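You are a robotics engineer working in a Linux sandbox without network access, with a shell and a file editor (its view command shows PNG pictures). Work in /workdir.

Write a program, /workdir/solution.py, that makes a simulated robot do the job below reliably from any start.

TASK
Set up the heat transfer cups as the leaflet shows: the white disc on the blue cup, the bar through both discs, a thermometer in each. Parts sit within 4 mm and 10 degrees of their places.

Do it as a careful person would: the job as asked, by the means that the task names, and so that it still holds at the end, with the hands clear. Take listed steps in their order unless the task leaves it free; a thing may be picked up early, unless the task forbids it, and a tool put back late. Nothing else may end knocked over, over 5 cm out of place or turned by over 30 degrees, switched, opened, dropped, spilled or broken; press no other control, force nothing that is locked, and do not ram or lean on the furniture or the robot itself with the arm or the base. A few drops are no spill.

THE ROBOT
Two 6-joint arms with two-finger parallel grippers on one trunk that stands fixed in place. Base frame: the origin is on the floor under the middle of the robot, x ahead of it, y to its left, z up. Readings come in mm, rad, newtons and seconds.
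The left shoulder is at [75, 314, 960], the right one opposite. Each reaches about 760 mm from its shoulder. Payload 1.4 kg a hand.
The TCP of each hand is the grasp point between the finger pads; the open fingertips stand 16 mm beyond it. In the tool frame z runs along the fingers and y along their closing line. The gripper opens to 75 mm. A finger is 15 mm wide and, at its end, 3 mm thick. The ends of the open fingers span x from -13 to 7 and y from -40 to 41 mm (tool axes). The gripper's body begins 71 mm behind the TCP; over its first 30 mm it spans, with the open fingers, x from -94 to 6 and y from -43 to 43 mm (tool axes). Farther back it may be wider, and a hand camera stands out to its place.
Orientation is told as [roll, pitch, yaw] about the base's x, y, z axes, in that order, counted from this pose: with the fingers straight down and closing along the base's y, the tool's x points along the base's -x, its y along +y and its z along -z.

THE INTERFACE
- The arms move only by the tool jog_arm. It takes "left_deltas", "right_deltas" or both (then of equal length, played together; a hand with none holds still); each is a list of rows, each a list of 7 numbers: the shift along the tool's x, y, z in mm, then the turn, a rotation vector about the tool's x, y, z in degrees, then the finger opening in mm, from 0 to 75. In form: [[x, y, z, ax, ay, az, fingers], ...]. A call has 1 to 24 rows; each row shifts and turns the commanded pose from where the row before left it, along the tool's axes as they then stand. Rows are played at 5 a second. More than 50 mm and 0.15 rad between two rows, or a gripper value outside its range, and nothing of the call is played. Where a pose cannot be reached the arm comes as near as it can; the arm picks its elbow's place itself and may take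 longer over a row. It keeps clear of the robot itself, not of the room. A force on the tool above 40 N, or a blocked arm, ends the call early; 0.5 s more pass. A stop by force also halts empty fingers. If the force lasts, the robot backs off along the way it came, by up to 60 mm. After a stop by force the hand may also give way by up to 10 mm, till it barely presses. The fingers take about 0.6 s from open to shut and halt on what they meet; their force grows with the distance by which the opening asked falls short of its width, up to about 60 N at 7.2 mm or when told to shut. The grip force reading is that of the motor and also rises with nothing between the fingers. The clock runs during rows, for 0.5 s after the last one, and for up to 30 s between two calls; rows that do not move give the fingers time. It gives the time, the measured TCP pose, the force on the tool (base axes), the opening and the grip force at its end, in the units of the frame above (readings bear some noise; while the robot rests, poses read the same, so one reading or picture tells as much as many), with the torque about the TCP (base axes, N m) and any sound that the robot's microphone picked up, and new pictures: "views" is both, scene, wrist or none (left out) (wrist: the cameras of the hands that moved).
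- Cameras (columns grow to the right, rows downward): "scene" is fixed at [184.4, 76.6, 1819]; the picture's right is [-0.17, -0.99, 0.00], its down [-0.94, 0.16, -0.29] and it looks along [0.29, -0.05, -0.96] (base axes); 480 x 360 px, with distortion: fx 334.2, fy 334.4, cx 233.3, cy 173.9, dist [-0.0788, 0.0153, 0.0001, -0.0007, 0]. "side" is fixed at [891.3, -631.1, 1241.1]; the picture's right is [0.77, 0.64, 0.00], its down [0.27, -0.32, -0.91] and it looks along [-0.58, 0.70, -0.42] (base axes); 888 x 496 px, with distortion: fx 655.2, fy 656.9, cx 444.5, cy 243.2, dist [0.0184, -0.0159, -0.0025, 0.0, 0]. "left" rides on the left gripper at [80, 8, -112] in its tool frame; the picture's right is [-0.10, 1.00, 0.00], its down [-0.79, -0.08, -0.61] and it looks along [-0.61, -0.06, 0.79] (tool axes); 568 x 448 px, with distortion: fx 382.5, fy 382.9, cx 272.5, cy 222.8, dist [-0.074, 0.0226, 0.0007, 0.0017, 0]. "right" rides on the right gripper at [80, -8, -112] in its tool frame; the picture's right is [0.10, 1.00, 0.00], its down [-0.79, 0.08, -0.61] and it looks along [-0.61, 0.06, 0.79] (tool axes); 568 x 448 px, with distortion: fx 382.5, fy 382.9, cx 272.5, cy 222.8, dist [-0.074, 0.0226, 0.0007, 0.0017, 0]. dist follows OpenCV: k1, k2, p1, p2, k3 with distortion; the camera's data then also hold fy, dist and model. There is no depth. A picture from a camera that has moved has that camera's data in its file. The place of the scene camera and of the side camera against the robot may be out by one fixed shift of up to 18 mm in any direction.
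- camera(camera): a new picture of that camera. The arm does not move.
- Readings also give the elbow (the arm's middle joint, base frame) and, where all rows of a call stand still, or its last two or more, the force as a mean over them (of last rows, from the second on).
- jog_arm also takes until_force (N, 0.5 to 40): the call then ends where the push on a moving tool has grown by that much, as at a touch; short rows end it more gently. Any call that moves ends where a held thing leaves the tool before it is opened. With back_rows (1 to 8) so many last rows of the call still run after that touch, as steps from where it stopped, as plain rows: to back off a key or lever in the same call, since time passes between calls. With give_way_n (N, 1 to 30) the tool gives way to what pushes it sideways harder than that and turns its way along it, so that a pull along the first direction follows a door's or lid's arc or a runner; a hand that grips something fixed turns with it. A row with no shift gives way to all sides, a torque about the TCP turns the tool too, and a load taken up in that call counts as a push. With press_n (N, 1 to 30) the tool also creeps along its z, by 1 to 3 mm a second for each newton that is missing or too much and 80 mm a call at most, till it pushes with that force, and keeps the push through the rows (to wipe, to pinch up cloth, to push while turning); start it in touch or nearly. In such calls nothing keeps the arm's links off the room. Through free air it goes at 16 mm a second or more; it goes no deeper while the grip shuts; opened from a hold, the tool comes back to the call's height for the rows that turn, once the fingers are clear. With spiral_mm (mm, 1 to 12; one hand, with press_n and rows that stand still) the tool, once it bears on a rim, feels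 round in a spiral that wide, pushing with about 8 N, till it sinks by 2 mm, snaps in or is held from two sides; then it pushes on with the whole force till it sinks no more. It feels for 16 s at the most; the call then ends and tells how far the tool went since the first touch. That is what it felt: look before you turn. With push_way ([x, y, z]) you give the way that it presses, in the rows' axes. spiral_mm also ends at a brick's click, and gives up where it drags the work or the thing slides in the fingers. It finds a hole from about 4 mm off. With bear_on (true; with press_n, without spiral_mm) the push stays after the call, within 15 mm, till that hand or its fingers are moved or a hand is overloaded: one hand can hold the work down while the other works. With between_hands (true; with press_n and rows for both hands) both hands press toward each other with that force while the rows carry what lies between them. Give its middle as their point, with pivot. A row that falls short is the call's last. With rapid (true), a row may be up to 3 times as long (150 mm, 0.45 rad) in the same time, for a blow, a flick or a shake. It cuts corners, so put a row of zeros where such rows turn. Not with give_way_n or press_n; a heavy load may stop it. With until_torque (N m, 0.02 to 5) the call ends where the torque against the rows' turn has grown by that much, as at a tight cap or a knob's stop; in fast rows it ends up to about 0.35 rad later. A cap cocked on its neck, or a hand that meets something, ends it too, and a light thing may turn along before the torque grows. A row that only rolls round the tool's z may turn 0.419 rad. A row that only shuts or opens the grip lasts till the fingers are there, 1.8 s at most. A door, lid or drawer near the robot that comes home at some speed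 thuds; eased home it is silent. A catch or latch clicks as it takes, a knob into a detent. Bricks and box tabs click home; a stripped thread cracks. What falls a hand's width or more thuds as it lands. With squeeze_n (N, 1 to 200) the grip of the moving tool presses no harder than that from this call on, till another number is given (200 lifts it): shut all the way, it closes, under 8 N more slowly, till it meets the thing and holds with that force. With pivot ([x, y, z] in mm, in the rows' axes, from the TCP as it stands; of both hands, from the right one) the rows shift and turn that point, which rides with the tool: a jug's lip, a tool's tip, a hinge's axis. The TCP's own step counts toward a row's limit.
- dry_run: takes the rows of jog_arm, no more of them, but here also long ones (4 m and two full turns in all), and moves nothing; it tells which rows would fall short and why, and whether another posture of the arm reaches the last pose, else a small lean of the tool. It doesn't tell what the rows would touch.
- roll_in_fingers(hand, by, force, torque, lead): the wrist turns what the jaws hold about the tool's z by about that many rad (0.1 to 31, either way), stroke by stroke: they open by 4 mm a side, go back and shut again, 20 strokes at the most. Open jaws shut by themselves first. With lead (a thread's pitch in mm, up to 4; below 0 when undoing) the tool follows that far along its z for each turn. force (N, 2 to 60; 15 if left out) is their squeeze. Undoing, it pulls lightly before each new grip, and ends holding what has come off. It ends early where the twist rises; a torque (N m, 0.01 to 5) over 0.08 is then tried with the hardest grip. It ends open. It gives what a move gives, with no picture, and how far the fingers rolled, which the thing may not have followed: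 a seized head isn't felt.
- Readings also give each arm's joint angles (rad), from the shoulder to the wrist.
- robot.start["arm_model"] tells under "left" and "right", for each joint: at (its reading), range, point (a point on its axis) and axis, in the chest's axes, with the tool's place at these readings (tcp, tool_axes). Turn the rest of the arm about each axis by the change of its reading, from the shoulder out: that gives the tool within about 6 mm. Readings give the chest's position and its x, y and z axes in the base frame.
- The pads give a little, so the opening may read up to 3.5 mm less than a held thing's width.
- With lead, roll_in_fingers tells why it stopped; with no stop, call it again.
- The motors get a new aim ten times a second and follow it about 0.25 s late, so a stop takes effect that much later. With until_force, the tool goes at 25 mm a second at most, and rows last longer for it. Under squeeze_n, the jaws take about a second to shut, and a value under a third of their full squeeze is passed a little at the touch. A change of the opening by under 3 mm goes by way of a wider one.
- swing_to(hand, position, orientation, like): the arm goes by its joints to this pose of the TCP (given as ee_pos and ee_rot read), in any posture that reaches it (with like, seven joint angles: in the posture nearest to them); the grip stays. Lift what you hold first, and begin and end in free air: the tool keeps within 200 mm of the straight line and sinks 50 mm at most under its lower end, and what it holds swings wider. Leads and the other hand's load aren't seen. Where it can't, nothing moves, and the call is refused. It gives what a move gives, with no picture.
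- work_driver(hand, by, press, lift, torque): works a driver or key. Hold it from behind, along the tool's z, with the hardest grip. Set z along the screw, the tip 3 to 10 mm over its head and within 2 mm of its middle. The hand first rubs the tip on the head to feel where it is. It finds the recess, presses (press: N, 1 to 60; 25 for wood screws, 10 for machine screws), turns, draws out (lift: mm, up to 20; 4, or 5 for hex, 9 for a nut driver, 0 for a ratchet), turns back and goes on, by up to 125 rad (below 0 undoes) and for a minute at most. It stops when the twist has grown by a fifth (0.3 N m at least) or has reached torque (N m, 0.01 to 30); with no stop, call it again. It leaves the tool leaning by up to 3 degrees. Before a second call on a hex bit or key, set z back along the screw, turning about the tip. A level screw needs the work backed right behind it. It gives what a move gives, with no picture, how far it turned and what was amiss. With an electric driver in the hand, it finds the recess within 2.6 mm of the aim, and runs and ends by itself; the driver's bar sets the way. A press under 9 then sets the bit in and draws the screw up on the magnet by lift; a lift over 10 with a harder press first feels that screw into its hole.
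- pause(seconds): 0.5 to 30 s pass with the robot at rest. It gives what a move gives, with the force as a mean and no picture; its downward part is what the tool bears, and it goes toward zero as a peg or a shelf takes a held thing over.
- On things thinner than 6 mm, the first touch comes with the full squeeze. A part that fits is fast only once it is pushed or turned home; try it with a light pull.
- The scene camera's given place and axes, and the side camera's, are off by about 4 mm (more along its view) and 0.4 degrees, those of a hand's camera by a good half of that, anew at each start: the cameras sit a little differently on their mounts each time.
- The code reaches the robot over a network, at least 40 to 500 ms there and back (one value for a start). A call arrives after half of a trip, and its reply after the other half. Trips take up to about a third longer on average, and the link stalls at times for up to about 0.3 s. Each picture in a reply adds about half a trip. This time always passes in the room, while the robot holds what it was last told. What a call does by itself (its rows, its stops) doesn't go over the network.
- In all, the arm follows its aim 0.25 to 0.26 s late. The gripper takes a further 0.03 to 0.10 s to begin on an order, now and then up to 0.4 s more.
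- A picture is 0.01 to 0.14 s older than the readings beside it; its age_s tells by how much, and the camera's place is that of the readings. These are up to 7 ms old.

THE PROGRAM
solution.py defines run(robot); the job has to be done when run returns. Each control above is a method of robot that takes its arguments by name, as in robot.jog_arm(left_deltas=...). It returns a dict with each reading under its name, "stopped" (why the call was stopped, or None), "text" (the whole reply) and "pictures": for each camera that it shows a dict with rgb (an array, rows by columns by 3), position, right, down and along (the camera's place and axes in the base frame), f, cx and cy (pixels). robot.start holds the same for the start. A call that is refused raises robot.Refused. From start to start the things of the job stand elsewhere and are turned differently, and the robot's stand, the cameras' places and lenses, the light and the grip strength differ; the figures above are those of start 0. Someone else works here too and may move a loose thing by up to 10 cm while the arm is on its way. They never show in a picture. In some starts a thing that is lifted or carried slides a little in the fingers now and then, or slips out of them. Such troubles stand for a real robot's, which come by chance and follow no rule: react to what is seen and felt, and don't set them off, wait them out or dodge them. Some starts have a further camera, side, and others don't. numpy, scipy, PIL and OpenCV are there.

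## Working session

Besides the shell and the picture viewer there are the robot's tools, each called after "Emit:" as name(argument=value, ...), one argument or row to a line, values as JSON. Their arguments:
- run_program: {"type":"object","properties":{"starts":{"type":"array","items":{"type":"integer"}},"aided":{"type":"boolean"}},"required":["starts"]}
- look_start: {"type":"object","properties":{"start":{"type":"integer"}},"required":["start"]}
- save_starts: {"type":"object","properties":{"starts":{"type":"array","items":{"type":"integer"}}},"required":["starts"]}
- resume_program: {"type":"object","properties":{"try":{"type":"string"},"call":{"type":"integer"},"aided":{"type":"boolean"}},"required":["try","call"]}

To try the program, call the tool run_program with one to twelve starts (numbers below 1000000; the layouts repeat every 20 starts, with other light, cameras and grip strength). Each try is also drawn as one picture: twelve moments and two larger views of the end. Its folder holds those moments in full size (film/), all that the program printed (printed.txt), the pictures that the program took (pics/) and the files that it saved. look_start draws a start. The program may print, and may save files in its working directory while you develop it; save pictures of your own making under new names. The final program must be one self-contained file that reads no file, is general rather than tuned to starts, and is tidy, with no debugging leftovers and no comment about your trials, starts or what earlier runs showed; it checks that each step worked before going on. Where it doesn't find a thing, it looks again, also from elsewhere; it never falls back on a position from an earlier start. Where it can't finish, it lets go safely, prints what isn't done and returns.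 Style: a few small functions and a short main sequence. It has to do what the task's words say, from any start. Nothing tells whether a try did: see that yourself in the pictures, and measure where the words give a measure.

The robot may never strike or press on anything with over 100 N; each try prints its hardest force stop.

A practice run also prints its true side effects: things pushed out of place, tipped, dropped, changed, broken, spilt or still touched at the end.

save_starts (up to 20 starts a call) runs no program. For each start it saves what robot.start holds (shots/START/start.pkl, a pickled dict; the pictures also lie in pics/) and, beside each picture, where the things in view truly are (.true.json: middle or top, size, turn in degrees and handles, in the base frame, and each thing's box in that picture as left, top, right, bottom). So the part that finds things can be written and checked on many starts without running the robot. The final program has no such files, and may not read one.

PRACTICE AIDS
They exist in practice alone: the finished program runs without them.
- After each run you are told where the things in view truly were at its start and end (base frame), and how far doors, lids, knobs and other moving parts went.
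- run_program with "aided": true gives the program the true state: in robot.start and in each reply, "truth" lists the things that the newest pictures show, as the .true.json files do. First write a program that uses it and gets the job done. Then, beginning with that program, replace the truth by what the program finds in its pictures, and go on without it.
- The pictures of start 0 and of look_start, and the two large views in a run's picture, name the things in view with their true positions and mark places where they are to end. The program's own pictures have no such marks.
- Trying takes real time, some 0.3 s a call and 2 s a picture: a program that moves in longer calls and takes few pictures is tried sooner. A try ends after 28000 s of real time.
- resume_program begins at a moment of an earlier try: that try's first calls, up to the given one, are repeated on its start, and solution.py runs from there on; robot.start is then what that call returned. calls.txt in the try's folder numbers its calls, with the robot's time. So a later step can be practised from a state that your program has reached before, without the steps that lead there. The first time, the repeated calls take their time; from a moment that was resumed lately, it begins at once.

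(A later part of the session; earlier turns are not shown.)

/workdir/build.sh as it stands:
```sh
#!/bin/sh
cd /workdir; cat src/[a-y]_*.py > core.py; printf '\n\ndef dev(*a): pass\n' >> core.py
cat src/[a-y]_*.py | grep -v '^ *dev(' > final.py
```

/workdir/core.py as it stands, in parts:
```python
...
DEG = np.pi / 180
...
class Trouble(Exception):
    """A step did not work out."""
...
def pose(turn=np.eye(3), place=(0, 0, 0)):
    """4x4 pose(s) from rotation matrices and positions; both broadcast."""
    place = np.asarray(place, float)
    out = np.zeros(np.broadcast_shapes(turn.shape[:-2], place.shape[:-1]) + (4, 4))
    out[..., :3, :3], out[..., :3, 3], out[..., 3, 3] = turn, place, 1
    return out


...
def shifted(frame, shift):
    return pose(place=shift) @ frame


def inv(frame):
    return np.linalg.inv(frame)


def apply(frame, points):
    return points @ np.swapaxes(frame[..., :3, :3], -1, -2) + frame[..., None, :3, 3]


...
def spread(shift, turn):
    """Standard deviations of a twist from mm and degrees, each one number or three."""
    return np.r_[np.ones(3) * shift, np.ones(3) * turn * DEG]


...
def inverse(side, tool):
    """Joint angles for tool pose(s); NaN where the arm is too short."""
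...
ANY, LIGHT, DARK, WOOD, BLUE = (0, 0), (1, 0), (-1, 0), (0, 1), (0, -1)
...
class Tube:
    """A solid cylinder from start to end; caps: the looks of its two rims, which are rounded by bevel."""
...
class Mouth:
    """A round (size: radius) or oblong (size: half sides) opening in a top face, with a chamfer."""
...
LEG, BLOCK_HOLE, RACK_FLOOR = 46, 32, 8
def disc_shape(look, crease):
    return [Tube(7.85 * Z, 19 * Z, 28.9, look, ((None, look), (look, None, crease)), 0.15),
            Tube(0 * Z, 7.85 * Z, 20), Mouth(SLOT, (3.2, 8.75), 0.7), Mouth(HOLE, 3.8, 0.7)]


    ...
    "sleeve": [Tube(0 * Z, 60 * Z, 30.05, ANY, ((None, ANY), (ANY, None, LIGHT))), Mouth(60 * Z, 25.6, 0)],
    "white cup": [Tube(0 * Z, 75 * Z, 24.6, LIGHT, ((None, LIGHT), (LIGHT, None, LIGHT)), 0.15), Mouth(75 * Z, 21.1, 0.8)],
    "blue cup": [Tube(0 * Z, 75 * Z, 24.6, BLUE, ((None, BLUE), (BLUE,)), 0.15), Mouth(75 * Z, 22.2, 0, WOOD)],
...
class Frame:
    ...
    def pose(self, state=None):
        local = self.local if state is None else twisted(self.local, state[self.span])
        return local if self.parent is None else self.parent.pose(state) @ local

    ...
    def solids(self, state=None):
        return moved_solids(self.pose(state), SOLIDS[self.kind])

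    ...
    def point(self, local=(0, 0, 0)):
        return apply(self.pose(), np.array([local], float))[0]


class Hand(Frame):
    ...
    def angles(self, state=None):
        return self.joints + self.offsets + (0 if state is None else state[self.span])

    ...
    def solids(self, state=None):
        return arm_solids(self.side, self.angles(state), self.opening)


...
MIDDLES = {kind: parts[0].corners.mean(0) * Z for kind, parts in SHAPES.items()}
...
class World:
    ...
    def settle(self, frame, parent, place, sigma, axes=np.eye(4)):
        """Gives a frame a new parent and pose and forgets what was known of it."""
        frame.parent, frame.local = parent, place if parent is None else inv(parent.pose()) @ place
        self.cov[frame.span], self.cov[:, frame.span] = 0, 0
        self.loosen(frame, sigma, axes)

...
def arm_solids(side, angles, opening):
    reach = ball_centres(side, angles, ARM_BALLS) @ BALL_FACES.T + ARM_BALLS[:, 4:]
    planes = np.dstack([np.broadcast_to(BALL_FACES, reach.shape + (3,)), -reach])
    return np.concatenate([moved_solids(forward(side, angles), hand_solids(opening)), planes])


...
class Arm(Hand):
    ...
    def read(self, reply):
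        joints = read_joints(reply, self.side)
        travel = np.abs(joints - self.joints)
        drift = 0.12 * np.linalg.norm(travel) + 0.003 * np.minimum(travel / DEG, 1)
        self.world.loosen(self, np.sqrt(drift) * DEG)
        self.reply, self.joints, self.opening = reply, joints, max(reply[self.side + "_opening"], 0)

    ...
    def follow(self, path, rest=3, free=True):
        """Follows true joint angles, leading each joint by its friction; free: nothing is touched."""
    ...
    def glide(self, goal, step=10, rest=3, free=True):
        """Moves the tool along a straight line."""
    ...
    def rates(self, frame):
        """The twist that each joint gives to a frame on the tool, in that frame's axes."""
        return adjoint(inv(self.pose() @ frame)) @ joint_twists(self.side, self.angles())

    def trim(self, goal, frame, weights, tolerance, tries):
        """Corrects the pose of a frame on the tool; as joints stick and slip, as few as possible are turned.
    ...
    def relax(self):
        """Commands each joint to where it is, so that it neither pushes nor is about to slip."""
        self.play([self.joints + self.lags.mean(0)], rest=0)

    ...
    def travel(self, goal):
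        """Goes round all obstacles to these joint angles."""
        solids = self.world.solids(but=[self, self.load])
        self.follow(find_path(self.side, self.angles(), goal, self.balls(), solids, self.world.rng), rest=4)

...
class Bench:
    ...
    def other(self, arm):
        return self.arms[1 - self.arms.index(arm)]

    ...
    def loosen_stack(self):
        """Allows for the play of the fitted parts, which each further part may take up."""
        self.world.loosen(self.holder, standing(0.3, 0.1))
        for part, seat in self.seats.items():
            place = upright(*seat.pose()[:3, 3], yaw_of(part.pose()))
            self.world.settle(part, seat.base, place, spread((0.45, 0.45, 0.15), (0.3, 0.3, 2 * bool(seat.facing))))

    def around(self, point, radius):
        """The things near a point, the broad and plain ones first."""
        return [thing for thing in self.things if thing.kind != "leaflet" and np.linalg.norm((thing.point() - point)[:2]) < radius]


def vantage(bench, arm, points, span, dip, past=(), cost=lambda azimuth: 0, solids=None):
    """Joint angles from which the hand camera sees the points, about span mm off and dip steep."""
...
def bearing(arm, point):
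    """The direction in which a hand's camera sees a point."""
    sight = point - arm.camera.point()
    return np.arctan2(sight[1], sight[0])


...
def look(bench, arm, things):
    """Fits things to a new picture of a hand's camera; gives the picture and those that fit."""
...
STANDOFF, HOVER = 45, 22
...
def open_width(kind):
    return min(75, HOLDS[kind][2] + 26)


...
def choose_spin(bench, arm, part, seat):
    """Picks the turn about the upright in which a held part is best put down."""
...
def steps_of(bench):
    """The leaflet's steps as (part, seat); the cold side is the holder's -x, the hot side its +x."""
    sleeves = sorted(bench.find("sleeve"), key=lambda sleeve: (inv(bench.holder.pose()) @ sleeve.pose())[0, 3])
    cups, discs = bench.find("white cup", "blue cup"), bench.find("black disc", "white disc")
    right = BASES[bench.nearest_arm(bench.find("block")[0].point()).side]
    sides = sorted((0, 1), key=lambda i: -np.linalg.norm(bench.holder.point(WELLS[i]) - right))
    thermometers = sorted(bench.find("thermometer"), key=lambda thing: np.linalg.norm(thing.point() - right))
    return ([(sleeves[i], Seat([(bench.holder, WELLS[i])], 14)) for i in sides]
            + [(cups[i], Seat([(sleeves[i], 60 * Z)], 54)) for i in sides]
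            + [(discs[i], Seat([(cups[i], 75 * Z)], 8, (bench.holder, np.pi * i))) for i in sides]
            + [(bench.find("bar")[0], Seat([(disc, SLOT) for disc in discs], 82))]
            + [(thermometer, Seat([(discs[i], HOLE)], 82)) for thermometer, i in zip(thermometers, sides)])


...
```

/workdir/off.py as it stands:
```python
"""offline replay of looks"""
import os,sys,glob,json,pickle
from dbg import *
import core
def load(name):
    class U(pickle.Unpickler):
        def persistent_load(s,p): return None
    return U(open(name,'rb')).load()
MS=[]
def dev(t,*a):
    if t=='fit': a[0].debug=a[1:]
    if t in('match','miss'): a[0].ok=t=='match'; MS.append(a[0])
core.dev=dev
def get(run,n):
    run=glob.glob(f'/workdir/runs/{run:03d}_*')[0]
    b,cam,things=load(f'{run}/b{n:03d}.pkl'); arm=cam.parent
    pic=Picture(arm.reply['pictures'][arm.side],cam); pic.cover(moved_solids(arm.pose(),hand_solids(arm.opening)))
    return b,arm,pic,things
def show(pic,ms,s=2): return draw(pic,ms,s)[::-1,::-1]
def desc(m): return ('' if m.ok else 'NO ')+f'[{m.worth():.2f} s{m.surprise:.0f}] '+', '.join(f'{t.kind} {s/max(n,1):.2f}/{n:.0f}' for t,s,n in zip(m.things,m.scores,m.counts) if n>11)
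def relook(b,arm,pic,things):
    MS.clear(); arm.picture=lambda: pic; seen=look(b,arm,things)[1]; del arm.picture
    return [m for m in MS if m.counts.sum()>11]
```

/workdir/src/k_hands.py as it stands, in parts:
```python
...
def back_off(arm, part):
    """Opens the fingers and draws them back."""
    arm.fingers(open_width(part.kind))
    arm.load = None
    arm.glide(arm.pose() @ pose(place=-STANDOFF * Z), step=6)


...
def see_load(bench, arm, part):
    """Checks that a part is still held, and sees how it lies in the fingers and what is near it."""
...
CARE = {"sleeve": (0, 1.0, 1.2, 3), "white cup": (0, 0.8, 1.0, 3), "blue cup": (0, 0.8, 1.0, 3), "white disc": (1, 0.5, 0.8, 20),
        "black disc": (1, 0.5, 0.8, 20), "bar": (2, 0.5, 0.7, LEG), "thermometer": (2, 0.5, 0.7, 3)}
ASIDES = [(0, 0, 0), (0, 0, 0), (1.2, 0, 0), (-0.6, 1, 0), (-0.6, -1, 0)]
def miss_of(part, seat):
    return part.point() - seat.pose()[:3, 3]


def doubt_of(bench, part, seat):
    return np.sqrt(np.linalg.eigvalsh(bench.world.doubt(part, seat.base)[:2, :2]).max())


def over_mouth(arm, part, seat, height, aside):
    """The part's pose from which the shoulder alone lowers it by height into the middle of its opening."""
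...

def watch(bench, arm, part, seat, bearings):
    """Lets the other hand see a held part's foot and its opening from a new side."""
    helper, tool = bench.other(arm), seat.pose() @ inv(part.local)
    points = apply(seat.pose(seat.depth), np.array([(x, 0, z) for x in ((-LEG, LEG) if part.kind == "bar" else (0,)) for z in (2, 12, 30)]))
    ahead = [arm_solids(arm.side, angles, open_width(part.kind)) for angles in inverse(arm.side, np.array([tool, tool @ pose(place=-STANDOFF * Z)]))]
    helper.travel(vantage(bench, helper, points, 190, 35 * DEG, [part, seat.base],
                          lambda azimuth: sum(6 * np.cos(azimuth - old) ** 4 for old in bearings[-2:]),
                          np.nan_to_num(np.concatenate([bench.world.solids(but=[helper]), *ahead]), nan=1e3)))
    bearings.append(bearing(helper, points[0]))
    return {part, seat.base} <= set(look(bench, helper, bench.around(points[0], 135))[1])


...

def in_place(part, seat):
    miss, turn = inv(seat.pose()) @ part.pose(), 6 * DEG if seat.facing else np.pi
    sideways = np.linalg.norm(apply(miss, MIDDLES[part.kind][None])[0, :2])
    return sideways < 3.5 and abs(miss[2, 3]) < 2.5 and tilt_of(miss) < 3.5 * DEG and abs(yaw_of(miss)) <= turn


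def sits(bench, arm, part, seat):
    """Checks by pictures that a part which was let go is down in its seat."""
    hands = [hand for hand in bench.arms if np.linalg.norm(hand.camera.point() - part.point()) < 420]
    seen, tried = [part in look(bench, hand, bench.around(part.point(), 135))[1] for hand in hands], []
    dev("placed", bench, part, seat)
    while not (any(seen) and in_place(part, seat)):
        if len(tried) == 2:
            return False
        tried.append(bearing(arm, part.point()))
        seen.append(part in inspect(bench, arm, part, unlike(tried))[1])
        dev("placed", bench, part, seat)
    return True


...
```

View /workdir/v/a.png

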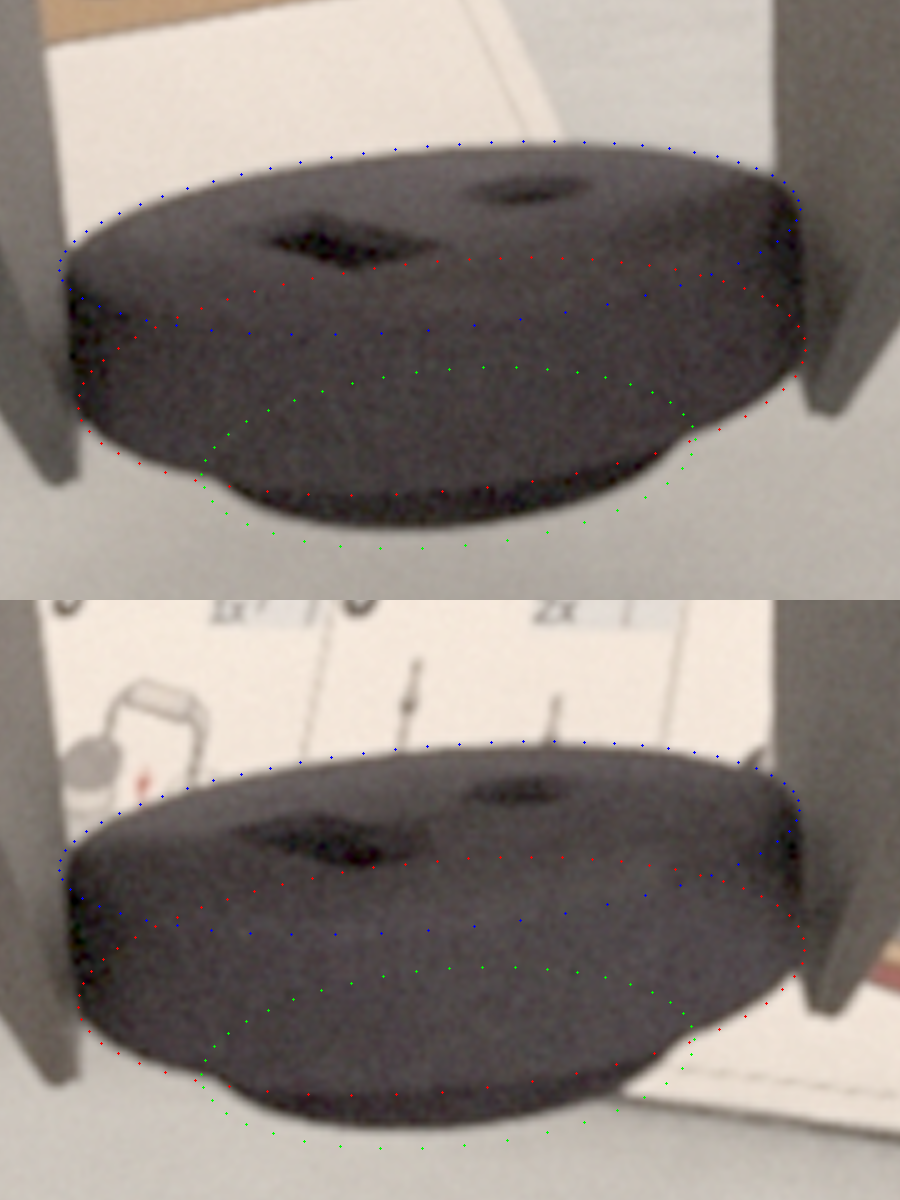

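```bash
cd /workdir && export OMP_NUM_THREADS=1 OPENBLAS_NUM_THREADS=1 && cat > ed.py <<'EOF'
def sub(f,a,b,c=1):
    f=f if '/' in f or f.endswith('.py') else __import__('glob').glob(f'/workdir/src/{f}_*.py')[0]
    s=open(f).read(); assert a in s,(f,a); open(f,'w').write(s.replace(a,b,c))
EOF
python - <<'EOF'
from ed import sub
sub('c','Tube(0 * Z, 7.85 * Z, 20), Mouth','Tube(1.3 * Z, 7.85 * Z, 19.7, None, ((None, ANY), ())), Mouth')
sub('c','LIGHT, ((None, LIGHT), (LIGHT, None, LIGHT)), 0.15), Mouth(75 * Z, 21.1, 0.8)','LIGHT, ((None, LIGHT), (ANY, None, ANY)), 0.15), Mouth(75 * Z, 21.1, 0.8)')
sub('i','spread((0.45, 0.45, 0.15), (0.3, 0.3,','spread((0.6, 0.6, 0.15), (0.3, 0.3,')
sub('m','75 * Z)], 8, (bench','75 * Z)], 7.6, (bench')
sub('m','for disc in discs], 82)','for disc in discs], 82.6)')
sub('m','HOLE)], 82)','HOLE)], 82.6)')
s=open('src/k_hands.py').read()
a=s.index('def watch('); b=s.index('def in_place(')
s=s[:a]+'''def glance(bench, part):
    """Each hand that is near a part looks at it from where it is; tells whether one of them saw it."""
    hands = [arm for arm in bench.arms if np.linalg.norm(arm.camera.point() - part.point()) < 450]
    return any([part in look(bench, arm, bench.around(part.point(), 135))[1] for arm in hands])


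def watch(bench, arm, part, seat, bearings):
    """Lets the other hand see a held part's foot and its opening from a new side; gives what it saw."""
    helper, tool = bench.other(arm), seat.pose() @ inv(part.local)
    points = apply(seat.pose(seat.depth), np.array([(x, 0, z) for x in ((-LEG, LEG) if part.kind == "bar" else (0,)) for z in (2, 12, 30)]))
    ahead = [arm_solids(arm.side, angles, open_width(part.kind)) for angles in inverse(arm.side, np.array([tool, tool @ pose(place=-STANDOFF * Z)]))]
    view = vantage(bench, helper, points, 190, 35 * DEG, [part, seat.base],
                   lambda azimuth: sum(6 * np.cos(azimuth - old) ** 4 for old in bearings[-2:]),
                   np.nan_to_num(np.concatenate([bench.world.solids(but=[helper]), *ahead]), nan=1e3))
    if np.abs(view - helper.angles()).max() < 3 * DEG:
        return []
    helper.travel(view)
    bearings.append(bearing(helper, points[0]))
    return look(bench, helper, bench.around(points[0], 135))[1]


def line_up(bench, arm, part, seat, bearings, attempt):
    """Brings a held part's foot just over its opening, as both hands' cameras see it."""
    views, doubt, tolerance, lever = CARE[part.kind] if seat.depth else (0, np.inf, 5, 3)
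    weights, aside = np.array([1, 1, 1, 25, 25, lever]), ASIDES[attempt]
    arm.glide(shifted(arm.pose(), max(seat.depth + 10 - miss_of(part, seat)[2], 0) * Z), step=4, free=False)
    arm.glide(over_mouth(arm, part, seat, 11, aside) @ inv(part.local), step=5)
    see_load(bench, arm, part)
    for count in range(4):
        if count < max(views, attempt > 0) or doubt_of(bench, part, seat) > doubt:
            watch(bench, arm, part, seat, bearings)
    if doubt_of(bench, part, seat) > 2.5 * doubt:
        raise Trouble("the %s and its place cannot be seen well" % part.kind)
    arm.relax()
    for _ in range(4):
        if not arm.trim(over_mouth(arm, part, seat, 5.5, aside), part.local, weights, tolerance, 6):
            return
        glance(bench, part)
        tolerance *= 1.3


def lower(arm, part, seat, height):
    """Lets a part down to a height over its seat, at first by the shoulder alone; stops if it is held up or pushed aside."""
    miss = miss_of(part, seat)
    wanted = miss[2]
    while height + 1 < miss[2] < wanted + 5.5 and np.linalg.norm(miss[:2]) < 7:
        entering = miss[2] > seat.depth - 4
        wanted = min(wanted, miss[2]) - (3.5 if entering else np.clip(wanted - 3, 3.5, 12))
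        if entering:
            arm.follow([arm.angles() + np.eye(6)[1] * (wanted - miss[2]) / arm.rates(part.local)[2, 1]], rest=2, free=False)
        else:
            arm.glide(seat.pose(wanted) @ inv(part.local), step=4, rest=2, free=wanted > 2)
        miss = miss_of(part, seat)
        dev("lower", arm, part, seat, wanted)
    return miss[2] < height + (2.8 if seat.depth else 8)


def put_in(bench, arm, part, seat):
    """Brings a held part to its seat, lets it down into it and lets go."""
    choose_spin(bench, arm, part, seat)
    arm.travel(inverse(arm.side, seat.pose(seat.depth + HOVER) @ inv(part.local)))
    bearings, root = [], seat.base.root()
    if root not in see_load(bench, arm, part) and seat.depth and root not in watch(bench, arm, part, seat, bearings):
        bench.missing.add(root)
        raise Trouble("the place for the %s is not where it was" % part.kind)
    bearings.append(bearing(arm, part.point()))
    for attempt in range(len(ASIDES)):
        if miss_of(part, seat)[2] > seat.depth - 15 or attempt == 3:
            line_up(bench, arm, part, seat, bearings, attempt)
        dev("hover", bench, arm, part, seat)
        entered = seat.depth < 50 or lower(arm, part, seat, 32)
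        if entered and seat.depth > 50:
            glance(bench, part)
            bench.loosen_stack()
            dev("hover", bench, arm, part, seat)
        home = entered and lower(arm, part, seat, 0)
        arm.relax()
        if home:
            bench.world.settle(part, seat.base if seat.depth else None, part.pose(), spread((1.2, 1.2, 2), (2.5, 2.5, 2)), pose(place=MIDDLES[part.kind]))
            bench.depths[part] = seat.depth
            return back_off(arm, part)
        bench.loosen_stack()
    raise Trouble("the %s does not go in" % part.kind)


'''+s[b:]
s=s.replace('''    hands = [hand for hand in bench.arms if np.linalg.norm(hand.camera.point() - part.point()) < 420]
    seen, tried = [part in look(bench, hand, bench.around(part.point(), 135))[1] for hand in hands], []
''','''    seen, tried = [glance(bench, part)], []
''')
open('src/k_hands.py','w').write(s)
sub('off.py',"run=glob.glob(f'/workdir/runs/{run:03d}_*')[0]","run=glob.glob(f'/workdir/runs/{run:03d}_*')[0] if isinstance(run,int) else glob.glob(f'/workdir/runs/{run}*')[0]")
EOF
./build.sh; cat > /tmp/p.py <<'EOF'
import sys; sys.path.insert(0,'/workdir')
from off import *
for n in map(int,sys.argv[2:]):
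    b,arm,pic,things=get(sys.argv[1],n)
    print(n,' | '.join(map(desc,relook(b,arm,pic,things))))
EOF
cp /tmp/p.py rl.py; python rl.py 013_start23 38 39 41 46 6 34;  python t8.py 0 1 2 3 4 5 6 7 8 9 10 11 12 13 14 15 16 17 18 19
```

```text
38 [0.64 s4] holder 0.84/68, blue cup 0.82/70, sleeve 0.75/149, white cup 0.46/170 | NO [0.27 s1] sleeve 0.56/14 | [0.66 s0] black disc 0.73/135
39 [0.72 s6] holder 0.78/93, blue cup 0.82/61, sleeve 0.76/160, sleeve 0.63/38 | NO [0.34 s4] white cup 0.39/130 | [0.62 s0] black disc 0.69/135
41 [0.75 s5] holder 0.90/226, blue cup 0.58/26, sleeve 0.72/76, sleeve 0.80/75, white cup 0.50/63 | [0.43 s1] black disc 0.60/40
46 [0.69 s11] holder 0.94/41, blue cup 0.86/52, sleeve 0.77/138, white cup 0.62/168 | [0.65 s0] black disc 0.72/135
6 [0.84 s1] holder 0.90/254 | [0.73 s1] sleeve 0.78/210 | [0.82 s3] white cup 0.90/186
34 [0.82 s7] holder 0.88/63, sleeve 0.80/107, sleeve 0.57/16, white cup 0.95/152 | [0.54 s1] black disc 0.63/97 | [0.81 s1] black disc 0.94/97
0 sle:l24/0 sle:l16/0 blc:r40/1 whc:l24/0 whi:r16/5R whi:l24/0 bli:l16/0 bab:r52/4 tht:r72/4 tht:r88/7 0s
1 sle:l24/0 sle:l16/0 blc:l24/0 whc:l16/0 whi:r48/11R whi:l24/0 bli:l30/3 bab:l57/5 tht:r56/2 tht:r64/3 0s
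2 sle:l24/0 sle:l16/0 blc:r56/3 whc:l16/0 whi:r16/5R whi:l32/0 bli:l16/0 bab:l40/3 tht:l64/3 tht:r48/1 0s
3 sle:l24/0 sle:l16/0 whc:l24/0 blc:r16/0 bli:l40/3 whi:r32/1 bab:r25/1 tht:r32/0 tht:r32/0 0s
4 sle:l16/0 sle:l32/0 whc:r32/0 blc:r16/0 bli:l16/0 whi:r16/0 bab:r18/1 tht:r40/1 tht:r40/1 0s
5 sle:l16/0 sle:l24/0 blc:l24/0 whc:l16/0 whi:r0/6R whi:r32/0 bli:l16/0 bab:r33/1 tht:r48/2 tht:r32/0 0s
6 sle:l24/0 sle:l16/0 blc:r24/2 whc:l16/0 whi:l32/0 bli:l8/0 bab:l40/2 tht:r32/0 tht:r24/0 0s
7 sle:l32/0 sle:l16/0 whc:l32/0 blc:r16/0 bli:l16/5R bli:r24/0 white disc:XX bab:r25/1 tht:r40/1 tht:r32/0 1s
8 sle:l16/0 sle:l15/1 whc:l16/0 blc:r24/6R blc:l16/0 bli:l16/0 whi:r32/5R whi:l16/0 bab:l33/2 thermometer:XX tht:r80/5 1s
9 sle:l40/1 sle:l16/0 whc:l24/0 blc:l48/1 bli:l32/0 whi:r32/1 bab:r40/2 tht:r48/1 tht:r40/1 0s
10 sle:r24/0 sle:l16/0 blc:r32/0 whc:l16/0 whi:r24/1 bli:l48/10R bli:l16/0 bab:r46/2 tht:r48/1 tht:r40/1 0s
11 sle:l16/0 sle:l16/0 blc:l16/0 whc:l24/0 whi:r32/0 bli:l16/0 bab:r25/1 tht:r48/1 tht:r32/0 0s
12 sle:l24/0 sle:l16/0 blc:r32/4 whc:l16/0 whi:l24/0 bli:l16/0 bab:r30/1 tht:r40/1 tht:r32/0 0s
13 sle:l16/0 sle:l24/0 whc:l32/1 blc:r32/0 bli:l16/0 whi:l24/0 bab:l41/2 tht:r64/3 tht:r48/1 0s
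14 sle:l40/1 sle:l8/0 blc:r32/1 whc:l16/0 whi:l16/0 bli:l16/0 bab:l33/2 tht:r56/2 tht:r32/0 0s
15 sle:l16/0 sle:r40/1 blc:r48/2 whc:l24/0 whi:l40/4 bli:l24/0 bab:l36/1 tht:r64/3 tht:r64/3 0s
16 sle:l16/0 sle:r16/0 whc:l16/0 blc:r16/0 bli:l32/0 whi:r15/3 bab:r20/1 tht:r32/0 tht:r40/1 0s
17 sle:l16/0 sle:l16/0 blc:l16/0 whc:l16/0 whi:r32/2 bli:l16/0 bab:l31/1 tht:r32/1 tht:r48/1 0s
18 sle:l16/0 sle:r40/1 whc:l16/0 blc:r16/0 bli:l16/0 whi:r32/1 bab:r18/1 tht:r40/1 tht:r32/0 0s
19 sle:l16/0 sle:l16/0 blc:r32/1 whc:l32/0 whi:l24/0 bli:l16/0 bab:r25/1 tht:r40/1 tht:r40/1 0s
```

Emit:
run_program(
  starts=[20,21,22,25,30,35],
  aided=true,
)

```text
start 20: the program ran to its end; ended at 1197 s after 522 calls; force stops 0; side effects: none; picture: runs/014_start20/film.png
truly, at the start (base frame, mm): weighted cup holder middle [501.0, 102.0, 752.0], turned -46.0 degrees; small sleeve middle [351.0, 14.0, 770.0], turned -15.0 degrees; small white cup middle [586.0, 284.0, 777.0], turned 159.0 degrees; small black disc middle [508.0, 376.0, 749.0], turned -45.0 degrees; small sleeve middle [418.0, 307.0, 770.0], turned -140.0 degrees; small blue cup middle [625.0, -106.0, 777.0], turned -58.0 degrees; small white disc middle [462.0, -34.0, 749.0], turned -31.0 degrees; small wrapped bar middle [680.0, -5.0, 812.0], turned -37.0 degrees; short thermometer middle [739.0, -136.0, 848.0], turned -61.0 degrees; short thermometer middle [794.0, -103.0, 848.0], turned -61.0 degrees
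truly, at the end (base frame, mm): weighted cup holder middle [501.0, 102.0, 752.0], turned -46.0 degrees; small sleeve middle [539.0, 62.0, 780.0], turned -59.0 degrees; small white cup middle [461.0, 141.0, 793.0], turned 134.0 degrees; small black disc middle [462.0, 140.0, 833.0], turned -46.0 degrees; small sleeve middle [462.0, 141.0, 780.0], turned -161.0 degrees; small blue cup middle [539.0, 62.0, 793.0], turned -18.0 degrees; small white disc middle [539.0, 61.0, 833.0], turned 136.0 degrees; small wrapped bar middle [501.0, 100.0, 824.0], turned -46.0 degrees; short thermometer middle [739.0, -136.0, 848.0], turned -61.0 degrees; short thermometer middle [794.0, -103.0, 848.0], turned -61.0 degrees; drilled block middle [764.0, -119.0, 762.0], turned -61.0 degrees; bar stand middle [676.0, -8.0, 755.0], turned -38.0 degrees; stopwatch middle [22.0, 550.0, 748.0], turned -60.0 degrees; green and blue rung middle [802.0, -456.0, 753.0], turned -131.0 degrees; thumb nut middle [901.0, -357.0, 749.0], turned -45.0 degrees; green and blue rung middle [855.0, -509.0, 753.0], turned 41.0 degrees
FAILED Trouble('the thermometer could not be fitted')
real 868 cpu 171

start 21: the program ran to its end; ended at 811 s after 359 calls; force stops 0; side effects: ht disc black is still touched; picture: runs/014_start21/film.png
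truly, at the start (base frame, mm): weighted cup holder middle [501.0, 122.0, 752.0], turned -40.0 degrees; small sleeve middle [311.0, 111.0, 770.0], turned -179.0 degrees; small white cup middle [392.0, 301.0, 777.0], turned -88.0 degrees; small black disc middle [233.0, 233.0, 749.0], turned 115.0 degrees; small sleeve middle [390.0, 471.0, 770.0], turned -122.0 degrees; small blue cup middle [394.0, -79.0, 777.0], turned 102.0 degrees; small white disc middle [742.0, -260.0, 749.0], turned 29.0 degrees; small wrapped bar middle [697.0, 39.0, 812.0], turned -45.0 degrees; short thermometer middle [646.0, -100.0, 848.0], turned -75.0 degrees; short thermometer middle [707.0, -81.0, 848.0], turned -75.0 degrees
truly, at the end (base frame, mm): weighted cup holder middle [501.0, 122.0, 752.0], turned -40.0 degrees; small sleeve middle [543.0, 86.0, 780.0], turned -79.0 degrees; small white cup middle [458.0, 158.0, 793.0], turned -109.0 degrees; small black disc middle [460.0, 156.0, 852.0], turned -41.0 degrees; small sleeve middle [459.0, 157.0, 780.0], turned -142.0 degrees; small blue cup middle [542.0, 86.0, 793.0], turned 81.0 degrees; small white disc middle [541.0, 86.0, 833.0], turned 139.0 degrees; small wrapped bar middle [697.0, 39.0, 812.0], turned -45.0 degrees; short thermometer middle [646.0, -100.0, 848.0], turned -75.0 degrees; short thermometer middle [707.0, -81.0, 848.0], turned -75.0 degrees; bar stand middle [697.0, 39.0, 755.0], turned -45.0 degrees; heat transfer leaflet middle [756.0, 288.0, 873.0], turned -27.0 degrees; drilled block middle [675.0, -89.0, 762.0], turned -75.0 degrees
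FAILED Trouble('the black disc could not be fitted')
real 601 cpu 102

start 22: the program ran to its end; ended at 1429 s after 522 calls; force stops 0; side effects: none; picture: runs/014_start22/film.png
truly, at the start (base frame, mm): weighted cup holder middle [537.0, 86.0, 752.0], turned 33.0 degrees; small sleeve middle [319.0, 239.0, 770.0], turned -89.0 degrees; small white cup middle [474.0, 272.0, 777.0], turned -155.0 degrees; small black disc middle [565.0, 308.0, 749.0], turned 145.0 degrees; small sleeve middle [388.0, 465.0, 770.0], turned -148.0 degrees; small blue cup middle [596.0, -362.0, 777.0], turned -160.0 degrees; small white disc middle [447.0, -345.0, 749.0], turned 89.0 degrees; small wrapped bar middle [564.0, -111.0, 812.0], turned -110.0 degrees; short thermometer middle [473.0, -250.0, 848.0], turned -100.0 degrees; short thermometer middle [537.0, -258.0, 848.0], turned -100.0 degrees; green and blue rung middle [295.0, -540.0, 753.0], turned -176.0 degrees; green and blue rung middle [295.0, -615.0, 753.0], turned -4.0 degrees; thumb nut middle [435.0, -540.0, 749.0], turned -90.0 degrees; red and yellow rung middle [450.0, -615.0, 753.0], turned 3.0 degrees; red and yellow rung middle [295.0, -690.0, 753.0], turned 6.0 degrees; drilled block middle [504.0, -252.0, 762.0], turned -100.0 degrees
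truly, at the end (base frame, mm): weighted cup holder middle [537.0, 86.0, 752.0], turned 33.0 degrees; small sleeve middle [491.0, 57.0, 780.0], turned -11.0 degrees; small white cup middle [492.0, 57.0, 793.0], turned 176.0 degrees; small black disc middle [493.0, 57.0, 833.0], turned 32.0 degrees; small sleeve middle [583.0, 115.0, 780.0], turned -170.0 degrees; small blue cup middle [584.0, 115.0, 793.0], turned -102.0 degrees; small white disc middle [585.0, 115.0, 833.0], turned -148.0 degrees; small wrapped bar middle [539.0, 86.0, 824.0], turned -148.0 degrees; short thermometer middle [594.0, 121.0, 860.0], turned -60.0 degrees; short thermometer middle [483.0, 51.0, 860.0], turned -20.0 degrees; green and blue rung middle [295.0, -615.0, 753.0], turned -4.0 degrees; green and blue rung middle [295.0, -540.0, 753.0], turned -176.0 degrees; red and yellow rung middle [295.0, -690.0, 753.0], turned 6.0 degrees; loupe middle [340.0, 720.0, 751.0], turned -70.0 degrees; thumb nut middle [435.0, -540.0, 749.0], turned -90.0 degrees
done
real 989 cpu 144

start 25: the program ran to its end; ended at 1081 s after 464 calls; force stops 0; side effects: ht bar is still touched; picture: runs/014_start25/film.png
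truly, at the start (base frame, mm): weighted cup holder middle [457.0, 64.0, 752.0], turned 80.0 degrees; small sleeve middle [596.0, 270.0, 770.0], turned 124.0 degrees; small white cup middle [433.0, 389.0, 777.0], turned 119.0 degrees; small black disc middle [491.0, 293.0, 749.0], turned 68.0 degrees; small sleeve middle [532.0, 400.0, 770.0], turned 160.0 degrees; small blue cup middle [591.0, 119.0, 777.0], turned -134.0 degrees; small white disc middle [511.0, -182.0, 749.0], turned -6.0 degrees; small wrapped bar middle [634.0, -153.0, 812.0], turned -81.0 degrees; short thermometer middle [430.0, -280.0, 848.0], turned -85.0 degrees; short thermometer middle [494.0, -272.0, 848.0], turned -85.0 degrees; green and blue rung middle [345.0, -590.0, 753.0], turned -176.0 degrees; drilled block middle [461.0, -275.0, 762.0], turned -85.0 degrees; loupe middle [390.0, 670.0, 751.0], turned -70.0 degrees; green and blue rung middle [345.0, -665.0, 753.0], turned -4.0 degrees; thumb nut middle [485.0, -590.0, 749.0], turned -90.0 degrees; red and yellow rung middle [345.0, -740.0, 753.0], turned 6.0 degrees
truly, at the end (base frame, mm): weighted cup holder middle [457.0, 64.0, 752.0], turned 80.0 degrees; small sleeve middle [446.0, 10.0, 780.0], turned 79.0 degrees; small white cup middle [445.0, 10.0, 793.0], turned 79.0 degrees; small black disc middle [444.0, 9.0, 833.0], turned 78.0 degrees; small sleeve middle [467.0, 117.0, 780.0], turned 141.0 degrees; small blue cup middle [467.0, 117.0, 793.0], turned -147.0 degrees; small white disc middle [466.0, 116.0, 833.0], turned -103.0 degrees; small wrapped bar middle [455.0, 62.0, 917.0], turned -102.0 degrees; short thermometer middle [430.0, -280.0, 848.0], turned -85.0 degrees; short thermometer middle [494.0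, -272.0, 848.0], turned -85.0 degrees; bar stand middle [632.0, -154.0, 755.0], turned -80.0 degrees; drilled block middle [461.0, -275.0, 762.0], turned -85.0 degrees; heat transfer leaflet middle [851.0, 14.0, 873.0], turned -109.0 degrees
FAILED Trouble('the bar could not be fitted')
real 831 cpu 155

start 30: the program ran to its end; ended at 1154 s after 432 calls; force stops 0; side effects: ht bar is still touched; picture: runs/014_start30/film.png
truly, at the start (base frame, mm): weighted cup holder middle [484.0, 12.0, 752.0], turned -24.0 degrees; small sleeve middle [346.0, -143.0, 770.0], turned -14.0 degrees; small white cup middle [547.0, 183.0, 777.0], turned 7.0 degrees; small black disc middle [725.0, 191.0, 749.0], turned -113.0 degrees; small sleeve middle [418.0, 242.0, 770.0], turned 76.0 degrees; small blue cup middle [534.0, -554.0, 777.0], turned 7.0 degrees; small white disc middle [391.0, -306.0, 749.0], turned -1.0 degrees; small wrapped bar middle [535.0, -168.0, 812.0], turned -105.0 degrees; short thermometer middle [540.0, -399.0, 848.0], turned -100.0 degrees; short thermometer middle [603.0, -407.0, 848.0], turned -100.0 degrees; green and blue rung middle [295.0, -690.0, 753.0], turned -176.0 degrees; thumb nut middle [435.0, -690.0, 749.0], turned -90.0 degrees; green and blue rung middle [295.0, -765.0, 753.0], turned -4.0 degrees; drilled block middle [571.0, -401.0, 762.0], turned -100.0 degrees; red and yellow rung middle [450.0, -765.0, 753.0], turned 3.0 degrees; bar stand middle [535.0, -168.0, 755.0], turned -105.0 degrees
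truly, at the end (base frame, mm): weighted cup holder middle [484.0, 12.0, 752.0], turned -24.0 degrees; small sleeve middle [534.0, -9.0, 780.0], turned -52.0 degrees; small white cup middle [432.0, 34.0, 793.0], turned -32.0 degrees; small black disc middle [432.0, 33.0, 833.0], turned -24.0 degrees; small sleeve middle [433.0, 35.0, 780.0], turned 36.0 degrees; small blue cup middle [534.0, -8.0, 793.0], turned 39.0 degrees; small white disc middle [534.0, -7.0, 833.0], turned 157.0 degrees; small wrapped bar middle [314.0, -460.0, 922.0], turned 158.0 degrees; short thermometer middle [540.0, -399.0, 848.0], turned -100.0 degrees; short thermometer middle [603.0, -407.0, 848.0], turned -100.0 degrees; drilled block middle [571.0, -401.0, 762.0], turned -100.0 degrees; green and blue rung middle [295.0, -690.0, 753.0], turned -176.0 degrees; thumb nut middle [435.0, -690.0, 749.0], turned -90.0 degrees; loupe middle [340.0, 570.0, 751.0], turned -70.0 degrees; green and blue rung middle [295.0, -765.0, 753.0], turned -4.0 degrees; red and yellow rung middle [450.0, -765.0, 753.0], turned 3.0 degrees
FAILED Trouble('the holder is nowhere to be seen')
real 789 cpu 110

start 35: the program ran to its end; ended at 749 s after 322 calls; force stops 0; side effects: ht disc white is still touched; picture: runs/014_start35/film.png
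truly, at the start (base frame, mm): weighted cup holder middle [515.0, 154.0, 752.0], turned 124.0 degrees; small sleeve middle [271.0, 221.0, 770.0], turned 28.0 degrees; small white cup middle [465.0, 410.0, 777.0], turned -82.0 degrees; small black disc middle [608.0, 458.0, 749.0], turned -167.0 degrees; small sleeve middle [282.0, 440.0, 770.0], turned -129.0 degrees; small blue cup middle [356.0, -345.0, 777.0], turned -163.0 degrees; small white disc middle [326.0, -246.0, 749.0], turned 113.0 degrees; small wrapped bar middle [485.0, -108.0, 812.0], turned -95.0 degrees; short thermometer middle [546.0, -230.0, 848.0], turned -124.0 degrees; short thermometer middle [600.0, -264.0, 848.0], turned -124.0 degrees; green and blue rung middle [245.0, -490.0, 753.0], turned -176.0 degrees; thumb nut middle [385.0, -490.0, 749.0], turned -90.0 degrees; green and blue rung middle [245.0, -565.0, 753.0], turned -4.0 degrees; red and yellow rung middle [400.0, -565.0, 753.0], turned 3.0 degrees; red and yellow rung middle [245.0, -640.0, 753.0], turned 6.0 degrees; red and yellow rung middle [400.0, -640.0, 753.0], turned 174.0 degrees
truly, at the end (base frame, mm): weighted cup holder middle [515.0, 154.0, 752.0], turned 124.0 degrees; small sleeve middle [545.0, 110.0, 780.0], turned 125.0 degrees; small white cup middle [545.0, 110.0, 793.0], turned -99.0 degrees; small black disc middle [608.0, 458.0, 749.0], turned -167.0 degrees; small sleeve middle [483.0, 200.0, 780.0], turned -78.0 degrees; small blue cup middle [482.0, 200.0, 793.0], turned 46.0 degrees; small white disc middle [328.0, -250.0, 787.0], turned 113.0 degrees; small wrapped bar middle [485.0, -108.0, 812.0], turned -95.0 degrees; short thermometer middle [546.0, -230.0, 848.0], turned -124.0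 degrees; short thermometer middle [600.0, -264.0, 848.0], turned -124.0 degrees; bar stand middle [485.0, -108.0, 755.0], turned -95.0 degrees; drilled block middle [573.0, -245.0, 762.0], turned -124.0 degrees; thumb nut middle [385.0, -490.0, 749.0], turned -90.0 degrees; green and blue rung middle [245.0, -490.0, 753.0], turned -176.0 degrees; green and blue rung middle [245.0, -565.0, 753.0], turned -4.0 degrees; red and yellow rung middle [245.0, -640.0, 753.0], turned 6.0 degrees
FAILED Trouble('the white disc could not be fitted')
real 502 cpu 77
```

```bash
cd /workdir; cat > sm.sh <<'EOF'
#!/bin/sh
# summary of troubles in runs
for d in /workdir/runs/$1*; do echo "## $(basename $d)"; grep -E 'TROUBLE|TEXT|missing|RELAY|Error' $d/log.txt | sed 's/ c[0-9]* / /' | cut -c1-${2:-200} | uniq -c | head -${3:-14}; done
EOF
chmod +x sm.sh; ./sm.sh 014
```

```text
## 014_start20
      1 PLAN white disc [463.5 -31.8 740.1] yaw -31 right pitch 16 cost 5.1 RELAY
      1 TROUBLE the fingers missed the bar @ ['pick_up:1374', 'take_hold:1337']
      8 TROUBLE the thermometer is not recognised @ ['pick_up:1357', 'locate:1185']
## 014_start21
      1 PLAN white disc [ 735. -258.  740.] yaw 32 right pitch 48 cost 10.1 RELAY
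      8 TROUBLE the right hand finds no place to look from @ ['put_in:1485', 'line_up:1447', 'watch:1428', 'vantage:1089']
## 014_start22
      1 PLAN white disc [ 441.3 -343.5  740.1] yaw 89 right pitch 16 cost 5.1 RELAY
## 014_start25
      1 PLAN white disc [ 512.1 -170.6  740.1] yaw -6 right pitch 8 cost 5.3 RELAY
      8 TROUBLE the bar and its place cannot be seen well @ ['put_in:1485', 'line_up:1449']
## 014_start30
      1 PLAN black disc [728.8 181.5 739.9] yaw -113 left pitch 48 cost 10.1 RELAY
      1 TROUBLE the bar and its place cannot be seen well @ ['put_in:1485', 'line_up:1449']
      1 TROUBLE the place for the bar is not where it was @ ['put_in:1481']
      1     survey(bench, [thing for thing in bench.things if thing in bench.missing])
## 014_start35
      8 TROUBLE the white disc cannot be brought to its place @ ['put_in:1476', 'choose_spin:1311']
```

```bash
cd /workdir; awk '/STEP 6/{f=1} f' runs/014_start20/log.txt | grep -v lower | cut -c1-210 | head -42; echo; awk '/STEP 6/{f=1} f' runs/014_start25/log.txt | cut -c1-250 | head -22; echo;  awk '/STEP 6/{f=1} f' runs/014_start30/log.txt | cut -c1-250 | head -24
```

```text
=== STEP 6 after call 343 t 755 real 547
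pic 84 c348 t772 right [0.83 s6] hol 0.91/34,whi 0.93/150,sle 0.82/62 | [0.81 s4] sta 0.92/156,bar 0.80/181 | [0.82 s2] blo 0.91/142,the 0.84/49 | NO[0.08 s2] the 0.10/83
PLAN bar [680.6  -0.4 747.8] yaw -37 right pitch 52 cost 4.0 direct
pic 85 c352 t784 right [0.77 s4] sta 0.95/128,bar 0.74/200
  grip c356 opening 21.0 force 29.3 point [-1.1 -1.7  5.3]
TROUBLE c358 the fingers missed the bar @ ['pick_up:1374', 'take_hold:1337']
pic 86 c363 t807 right [0.84 s4] hol 0.90/41,whi 0.93/156,sle 0.82/81 | [0.79 s8] sta 0.92/167,bar 0.77/155 | [0.81 s3] blo 0.91/144,the 0.83/73 | NO[0.08 s5] the 0.11/105
PLAN bar [681.   -0.4 747.7] yaw -37 right pitch 52 cost 4.0 direct
pic 87 c366 t818 right [0.78 s3] sta 0.94/131,bar 0.75/211
  grip c371 opening 21.8 force 27.2 point [-3.  -0.6  3.6]
pic 88 c373 t832 right [0.79 s10] sta 0.93/121 | [0.63 s3] bar 0.68/225
pic 89 c376 t841 right [0.79 s3] hol 0.71/70,whi 0.91/129,sle 0.81/89 | [0.67 s1] bar 0.71/224
pic 90 c379 t847 right [0.79 s3] hol 0.73/76,whi 0.91/134,sle 0.80/92 | [0.64 s2] bar 0.69/224
pic 91 c382 t860 left [0.73 s14] hol 0.74/155,whi 0.79/113,bli 0.85/117,sle 0.74/82,sle 0.74/100 | [0.55 s28] bar 0.71/216
pic 92 c384 t867 left [0.73 s11] hol 0.79/128,whi 0.80/81,bli 0.83/93,sle 0.78/51,sle 0.65/81 | [0.64 s11] bar 0.75/162
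pic 93 c387 t877 left [0.74 s13] hol 0.85/185,whi 0.72/92,bli 0.81/97,sle 0.69/71,sle 0.73/85 | [0.64 s7] bar 0.73/161
pic 94 c391 t891 left [0.73 s7] hol 0.74/167,whi 0.82/115,bli 0.82/119,sle 0.71/82,sle 0.73/100 | [0.49 s42] bar 0.70/221
   trim [9.3 2.  1.7 1.5 1.4 0.5]
pic 95 c398 t902 left [0.75 s6] hol 0.75/164,whi 0.81/111,bli 0.87/117,sle 0.73/82,sle 0.72/100 | [0.63 s12] bar 0.73/222
pic 96 c399 t904 right [0.78 s6] hol 0.72/57,whi 0.88/139,bli 0.97/17,sle 0.80/94 | [0.56 s2] bar 0.61/228
   trim [1.4 1.2 1.5 0.5]
pic 97 c403 t912 left [0.74 s7] hol 0.73/164,whi 0.81/112,bli 0.84/117,sle 0.71/82,sle 0.74/99 | [0.64 s5] bar 0.70/222
pic 98 c404 t913 right [0.78 s5] hol 0.74/56,whi 0.87/146,bli 0.98/16,sle 0.80/93 | [0.57 s2] bar 0.62/227
   trim [0.6]
  hover c404 xyz [ 0.8  1.4 89. ] rot [0.7 0.7 0.2] sd [2.1 5.6 2.8] /10 point [-1.   0.5  0.7]
pic 99 c413 t928 left [0.62 s52] hol 0.73/162,whi 0.70/102,bli 0.80/105,sle 0.66/81,sle 0.75/100 | [0.63 s2] bar 0.72/110
pic 100 c414 t930 right [0.66 s37] hol 0.69/138,whi 0.79/118,bli 0.72/83,sle 0.80/119,sle 0.68/31 | [0.50 s1] bar 0.56/131
  hover c414 xyz [ 0.4  0.6 21.2] rot [-0.3 -0.2  1.3] sd [11.5 22.3  6.8] /10 point [-0.9  0.4  1. ]
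pic 101 c421 t944 left [0.69 s15] hol 0.74/159,whi 0.68/99,bli 0.80/104,sle 0.71/84,sle 0.77/100,bar 0.66/97
pic 102 c422 t946 right [0.70 s14] hol 0.81/163,whi 0.62/65,bli 0.84/47,sle 0.77/107,sle 0.71/28,bar 0.64/132
PLACED bar xyz [ 0.8 -1.  -0.1] rot [-0.2 -0.4 -0.2] at [501.6 103.2 760.4]
   truth [([501.0, 100.0, 824.0], [760.0, 889.0], -46.0, 0)]
=== STEP 7 after call 422 t 946 real 705
pic 103 c426 t964 right [0.74 s1] sta 0.96/53 | [0.66 s33] blo 0.90/112,the 0.70/96 | NO[0.12 s8] the 0.17/115
pic 104 c428 t970 right [0.82 s3] sta 0.93/127 | [0.63 s12] blo 0.93/91,the 0.53/101 | NO[0.05 s0] the 0.06/118
pic 105 c430 t975 right [0.78 s1] sta 0.88/115 | [0.69 s14] blo 0.89/117,the 0.63/88 | NO[0.11 s24] the 0.24/92
pic 106 c433 t984 right [0.74 s4] sta 0.94/64 | [0.64 s26] blo 0.91/120,the 0.58/88 | NO[0.20 s2] the 0.24/96
pic 107 c435 t988 right [0.66 s16] sta 0.92/54 | [0.69 s11] blo 0.91/122,the 0.59/88 | NO[0.23 s4] the 0.28/96
TROUBLE c435 the thermometer is not recognised @ ['pick_up:1357', 'locate:1185']
pic 108 c439 t995 right [0.77 s1] sta 0.96/64 | [0.76 s11] blo 0.91/125,the 0.75/89 | NO[0.13 s1] the 0.15/111
pic 109 c441 t1000 right [0.83 s1] sta 0.94/120 | [0.63 s7] blo 0.93/92,the 0.48/99 | NO[0.06 s3] the 0.08/110
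pic 110 c443 t1007 right [0.72 s2] sta 0.93/54 | [0.73 s6] blo 0.91/120,the 0.64/88 | NO[0.20 s19] the 0.32/99

=== STEP 6 after call 323 t 725 real 519
pic 73 c327 t742 right [0.78 s5] sta 0.95/156,bar 0.73/173
PLAN bar [ 637.7 -138.9  748. ] yaw -80 right pitch 33 cost 1.7 direct
pic 74 c331 t754 right [0.67 s5] sta 0.85/119,bar 0.63/196
  grip c335 opening 22.8 force 29.3 point [-4.2  0.2  5. ]
pic 75 c337 t767 right [0.75 s9] sta 0.90/109 | [0.68 s1] bar 0.74/208
pic 76 c340 t775 right [0.76 s11] hol 0.77/73,whi 0.89/132,sle 0.78/69 | [0.73 s1] bar 0.79/208
pic 77 c343 t782 right [0.74 s17] hol 0.76/88,whi 0.85/119,bli 0.92/13,sle 0.79/87 | [0.74 s0] bar 0.79/207
pic 78 c346 t793 left [0.73 s17] hol 0.85/165,whi 0.81/114,bli 0.72/74,sle 0.79/83,sle 0.62/70 | [0.61 s5] bar 0.69/153
pic 79 c349 t805 left [0.74 s9] hol 0.87/227,whi 0.69/101,bli 0.75/80,sle 0.74/76,sle 0.68/76 | [0.51 s15] bar 0.62/169
pic 80 c353 t819 left [0.78 s6] hol 0.85/153,whi 0.84/120,bli 0.76/51,sle 0.84/86,sle 0.54/34 | [0.59 s8] bar 0.68/161
pic 81 c355 t825 left [0.77 s7] hol 0.87/149,whi 0.87/119,bli 0.77/67,sle 0.81/85,sle 0.59/55 | NO[0.28 s2] whc 0.51/19 | [0.64 s5] bar 0.72/154
TROUBLE c355 the bar and its place cannot be seen well @ ['put_in:1485', 'line_up:1449']
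pic 82 c358 t828 right [0.78 s4] hol 0.75/88,whi 0.87/114,bli 0.93/16,sle 0.82/85 | [0.75 s2] bar 0.81/208
pic 83 c360 t836 right [0.79 s3] hol 0.77/87,whi 0.89/122,bli 0.87/15,sle 0.80/81 | [0.75 s1] bar 0.81/209
pic 84 c363 t842 right [0.78 s6] hol 0.79/89,whi 0.87/129,bli 0.90/14,sle 0.81/84 | [0.76 s0] bar 0.81/207
pic 85 c365 t848 left [0.78 s6] hol 0.87/171,whi 0.87/121,bli 0.76/77,sle 0.80/83,sle 0.65/69 | NO[0.29 s2] whc 0.55/17 | [0.65 s9] bar 0.75/154
pic 86 c368 t859 left [0.76 s8] hol 0.87/228,whi 0.72/108,bli 0.81/84,sle 0.76/77,sle 0.66/76,whc 0.73/18 | [0.47 s10] bar 0.56/170
pic 87 c372 t874 left [0.76 s6] hol 0.84/153,whi 0.85/125,bli 0.69/72,sle 0.83/86,sle 0.53/34,whc 0.66/18 | [0.62 s5] bar 0.70/157
pic 88 c374 t881 left [0.77 s4] hol 0.85/171,whi 0.84/121,bli 0.78/78,sle 0.79/83,sle 0.68/69,whc 0.60/19 | [0.66 s5] bar 0.74/154
   trim [2.4 1.8 4.1 1.8 1.3 2.9]
pic 89 c382 t895 left [0.76 s4] hol 0.86/172,whi 0.80/118,bli 0.72/73,sle 0.84/83,sle 0.67/69,whc 0.59/19 | [0.60 s2] bar 0.67/154

=== STEP 6 after call 355 t 880 real 597
pic 85 c359 t897 right [0.73 s10] hol 0.75/199,whi 0.94/54,bli 0.87/52,sle 0.80/44,sle 0.65/65 | [0.78 s2] sta 0.90/143,bar 0.76/176
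PLAN bar [ 532.6 -176.5  748.2] yaw 74 right pitch 46 cost 1.8 direct
pic 86 c362 t908 right [0.62 s1] sta 0.83/31,bar 0.65/151
  grip c368 opening 24.1 force 27.5 point [-3.  -0.1  3.4]
pic 87 c370 t926 right [0.45 s3] sta 0.91/15 | [0.64 s4] bar 0.71/184
pic 88 c373 t937 right [0.37 s0] whi 0.84/12 | [0.58 s4] bar 0.64/189
pic 89 c376 t951 left [0.76 s23] hol 0.87/206,whi 0.79/103,bli 0.86/93,sle 0.73/72,sle 0.79/82,whc 0.56/20 | [0.65 s5] bar 0.73/175
pic 90 c379 t957 right [0.54 s0] whi 0.99/18 | [0.69 s0] bar 0.75/188
TROUBLE c379 the bar and its place cannot be seen well @ ['put_in:1485', 'line_up:1449']
pic 91 c382 t962 right [0.52 s0] whi 0.98/17 | [0.69 s0] bar 0.74/189
pic 92 c384 t968 right [0.63 s0] bar 0.68/190
TROUBLE c384 the place for the bar is not where it was @ ['put_in:1481']
pic 93 c392 t995 scene 
pic 94 c395 t1006 left 
pic 95 c395 t1006 left 
pic 96 c400 t1024 right [0.42 s2] sta 0.69/25 | [0.77 s7] blo 0.81/117,the 0.84/84,the 0.88/36 | [0.67 s4] bar 0.74/183
pic 97 c400 t1024 right 
pic 98 c405 t1047 left 
pic 99 c405 t1047 left 
pic 100 c407 t1054 left [0.72 s0] sta 0.91/58
pic 101 c407 t1054 left 
pic 102 c410 t1064 left 
pic 103 c410 t1064 left 
```

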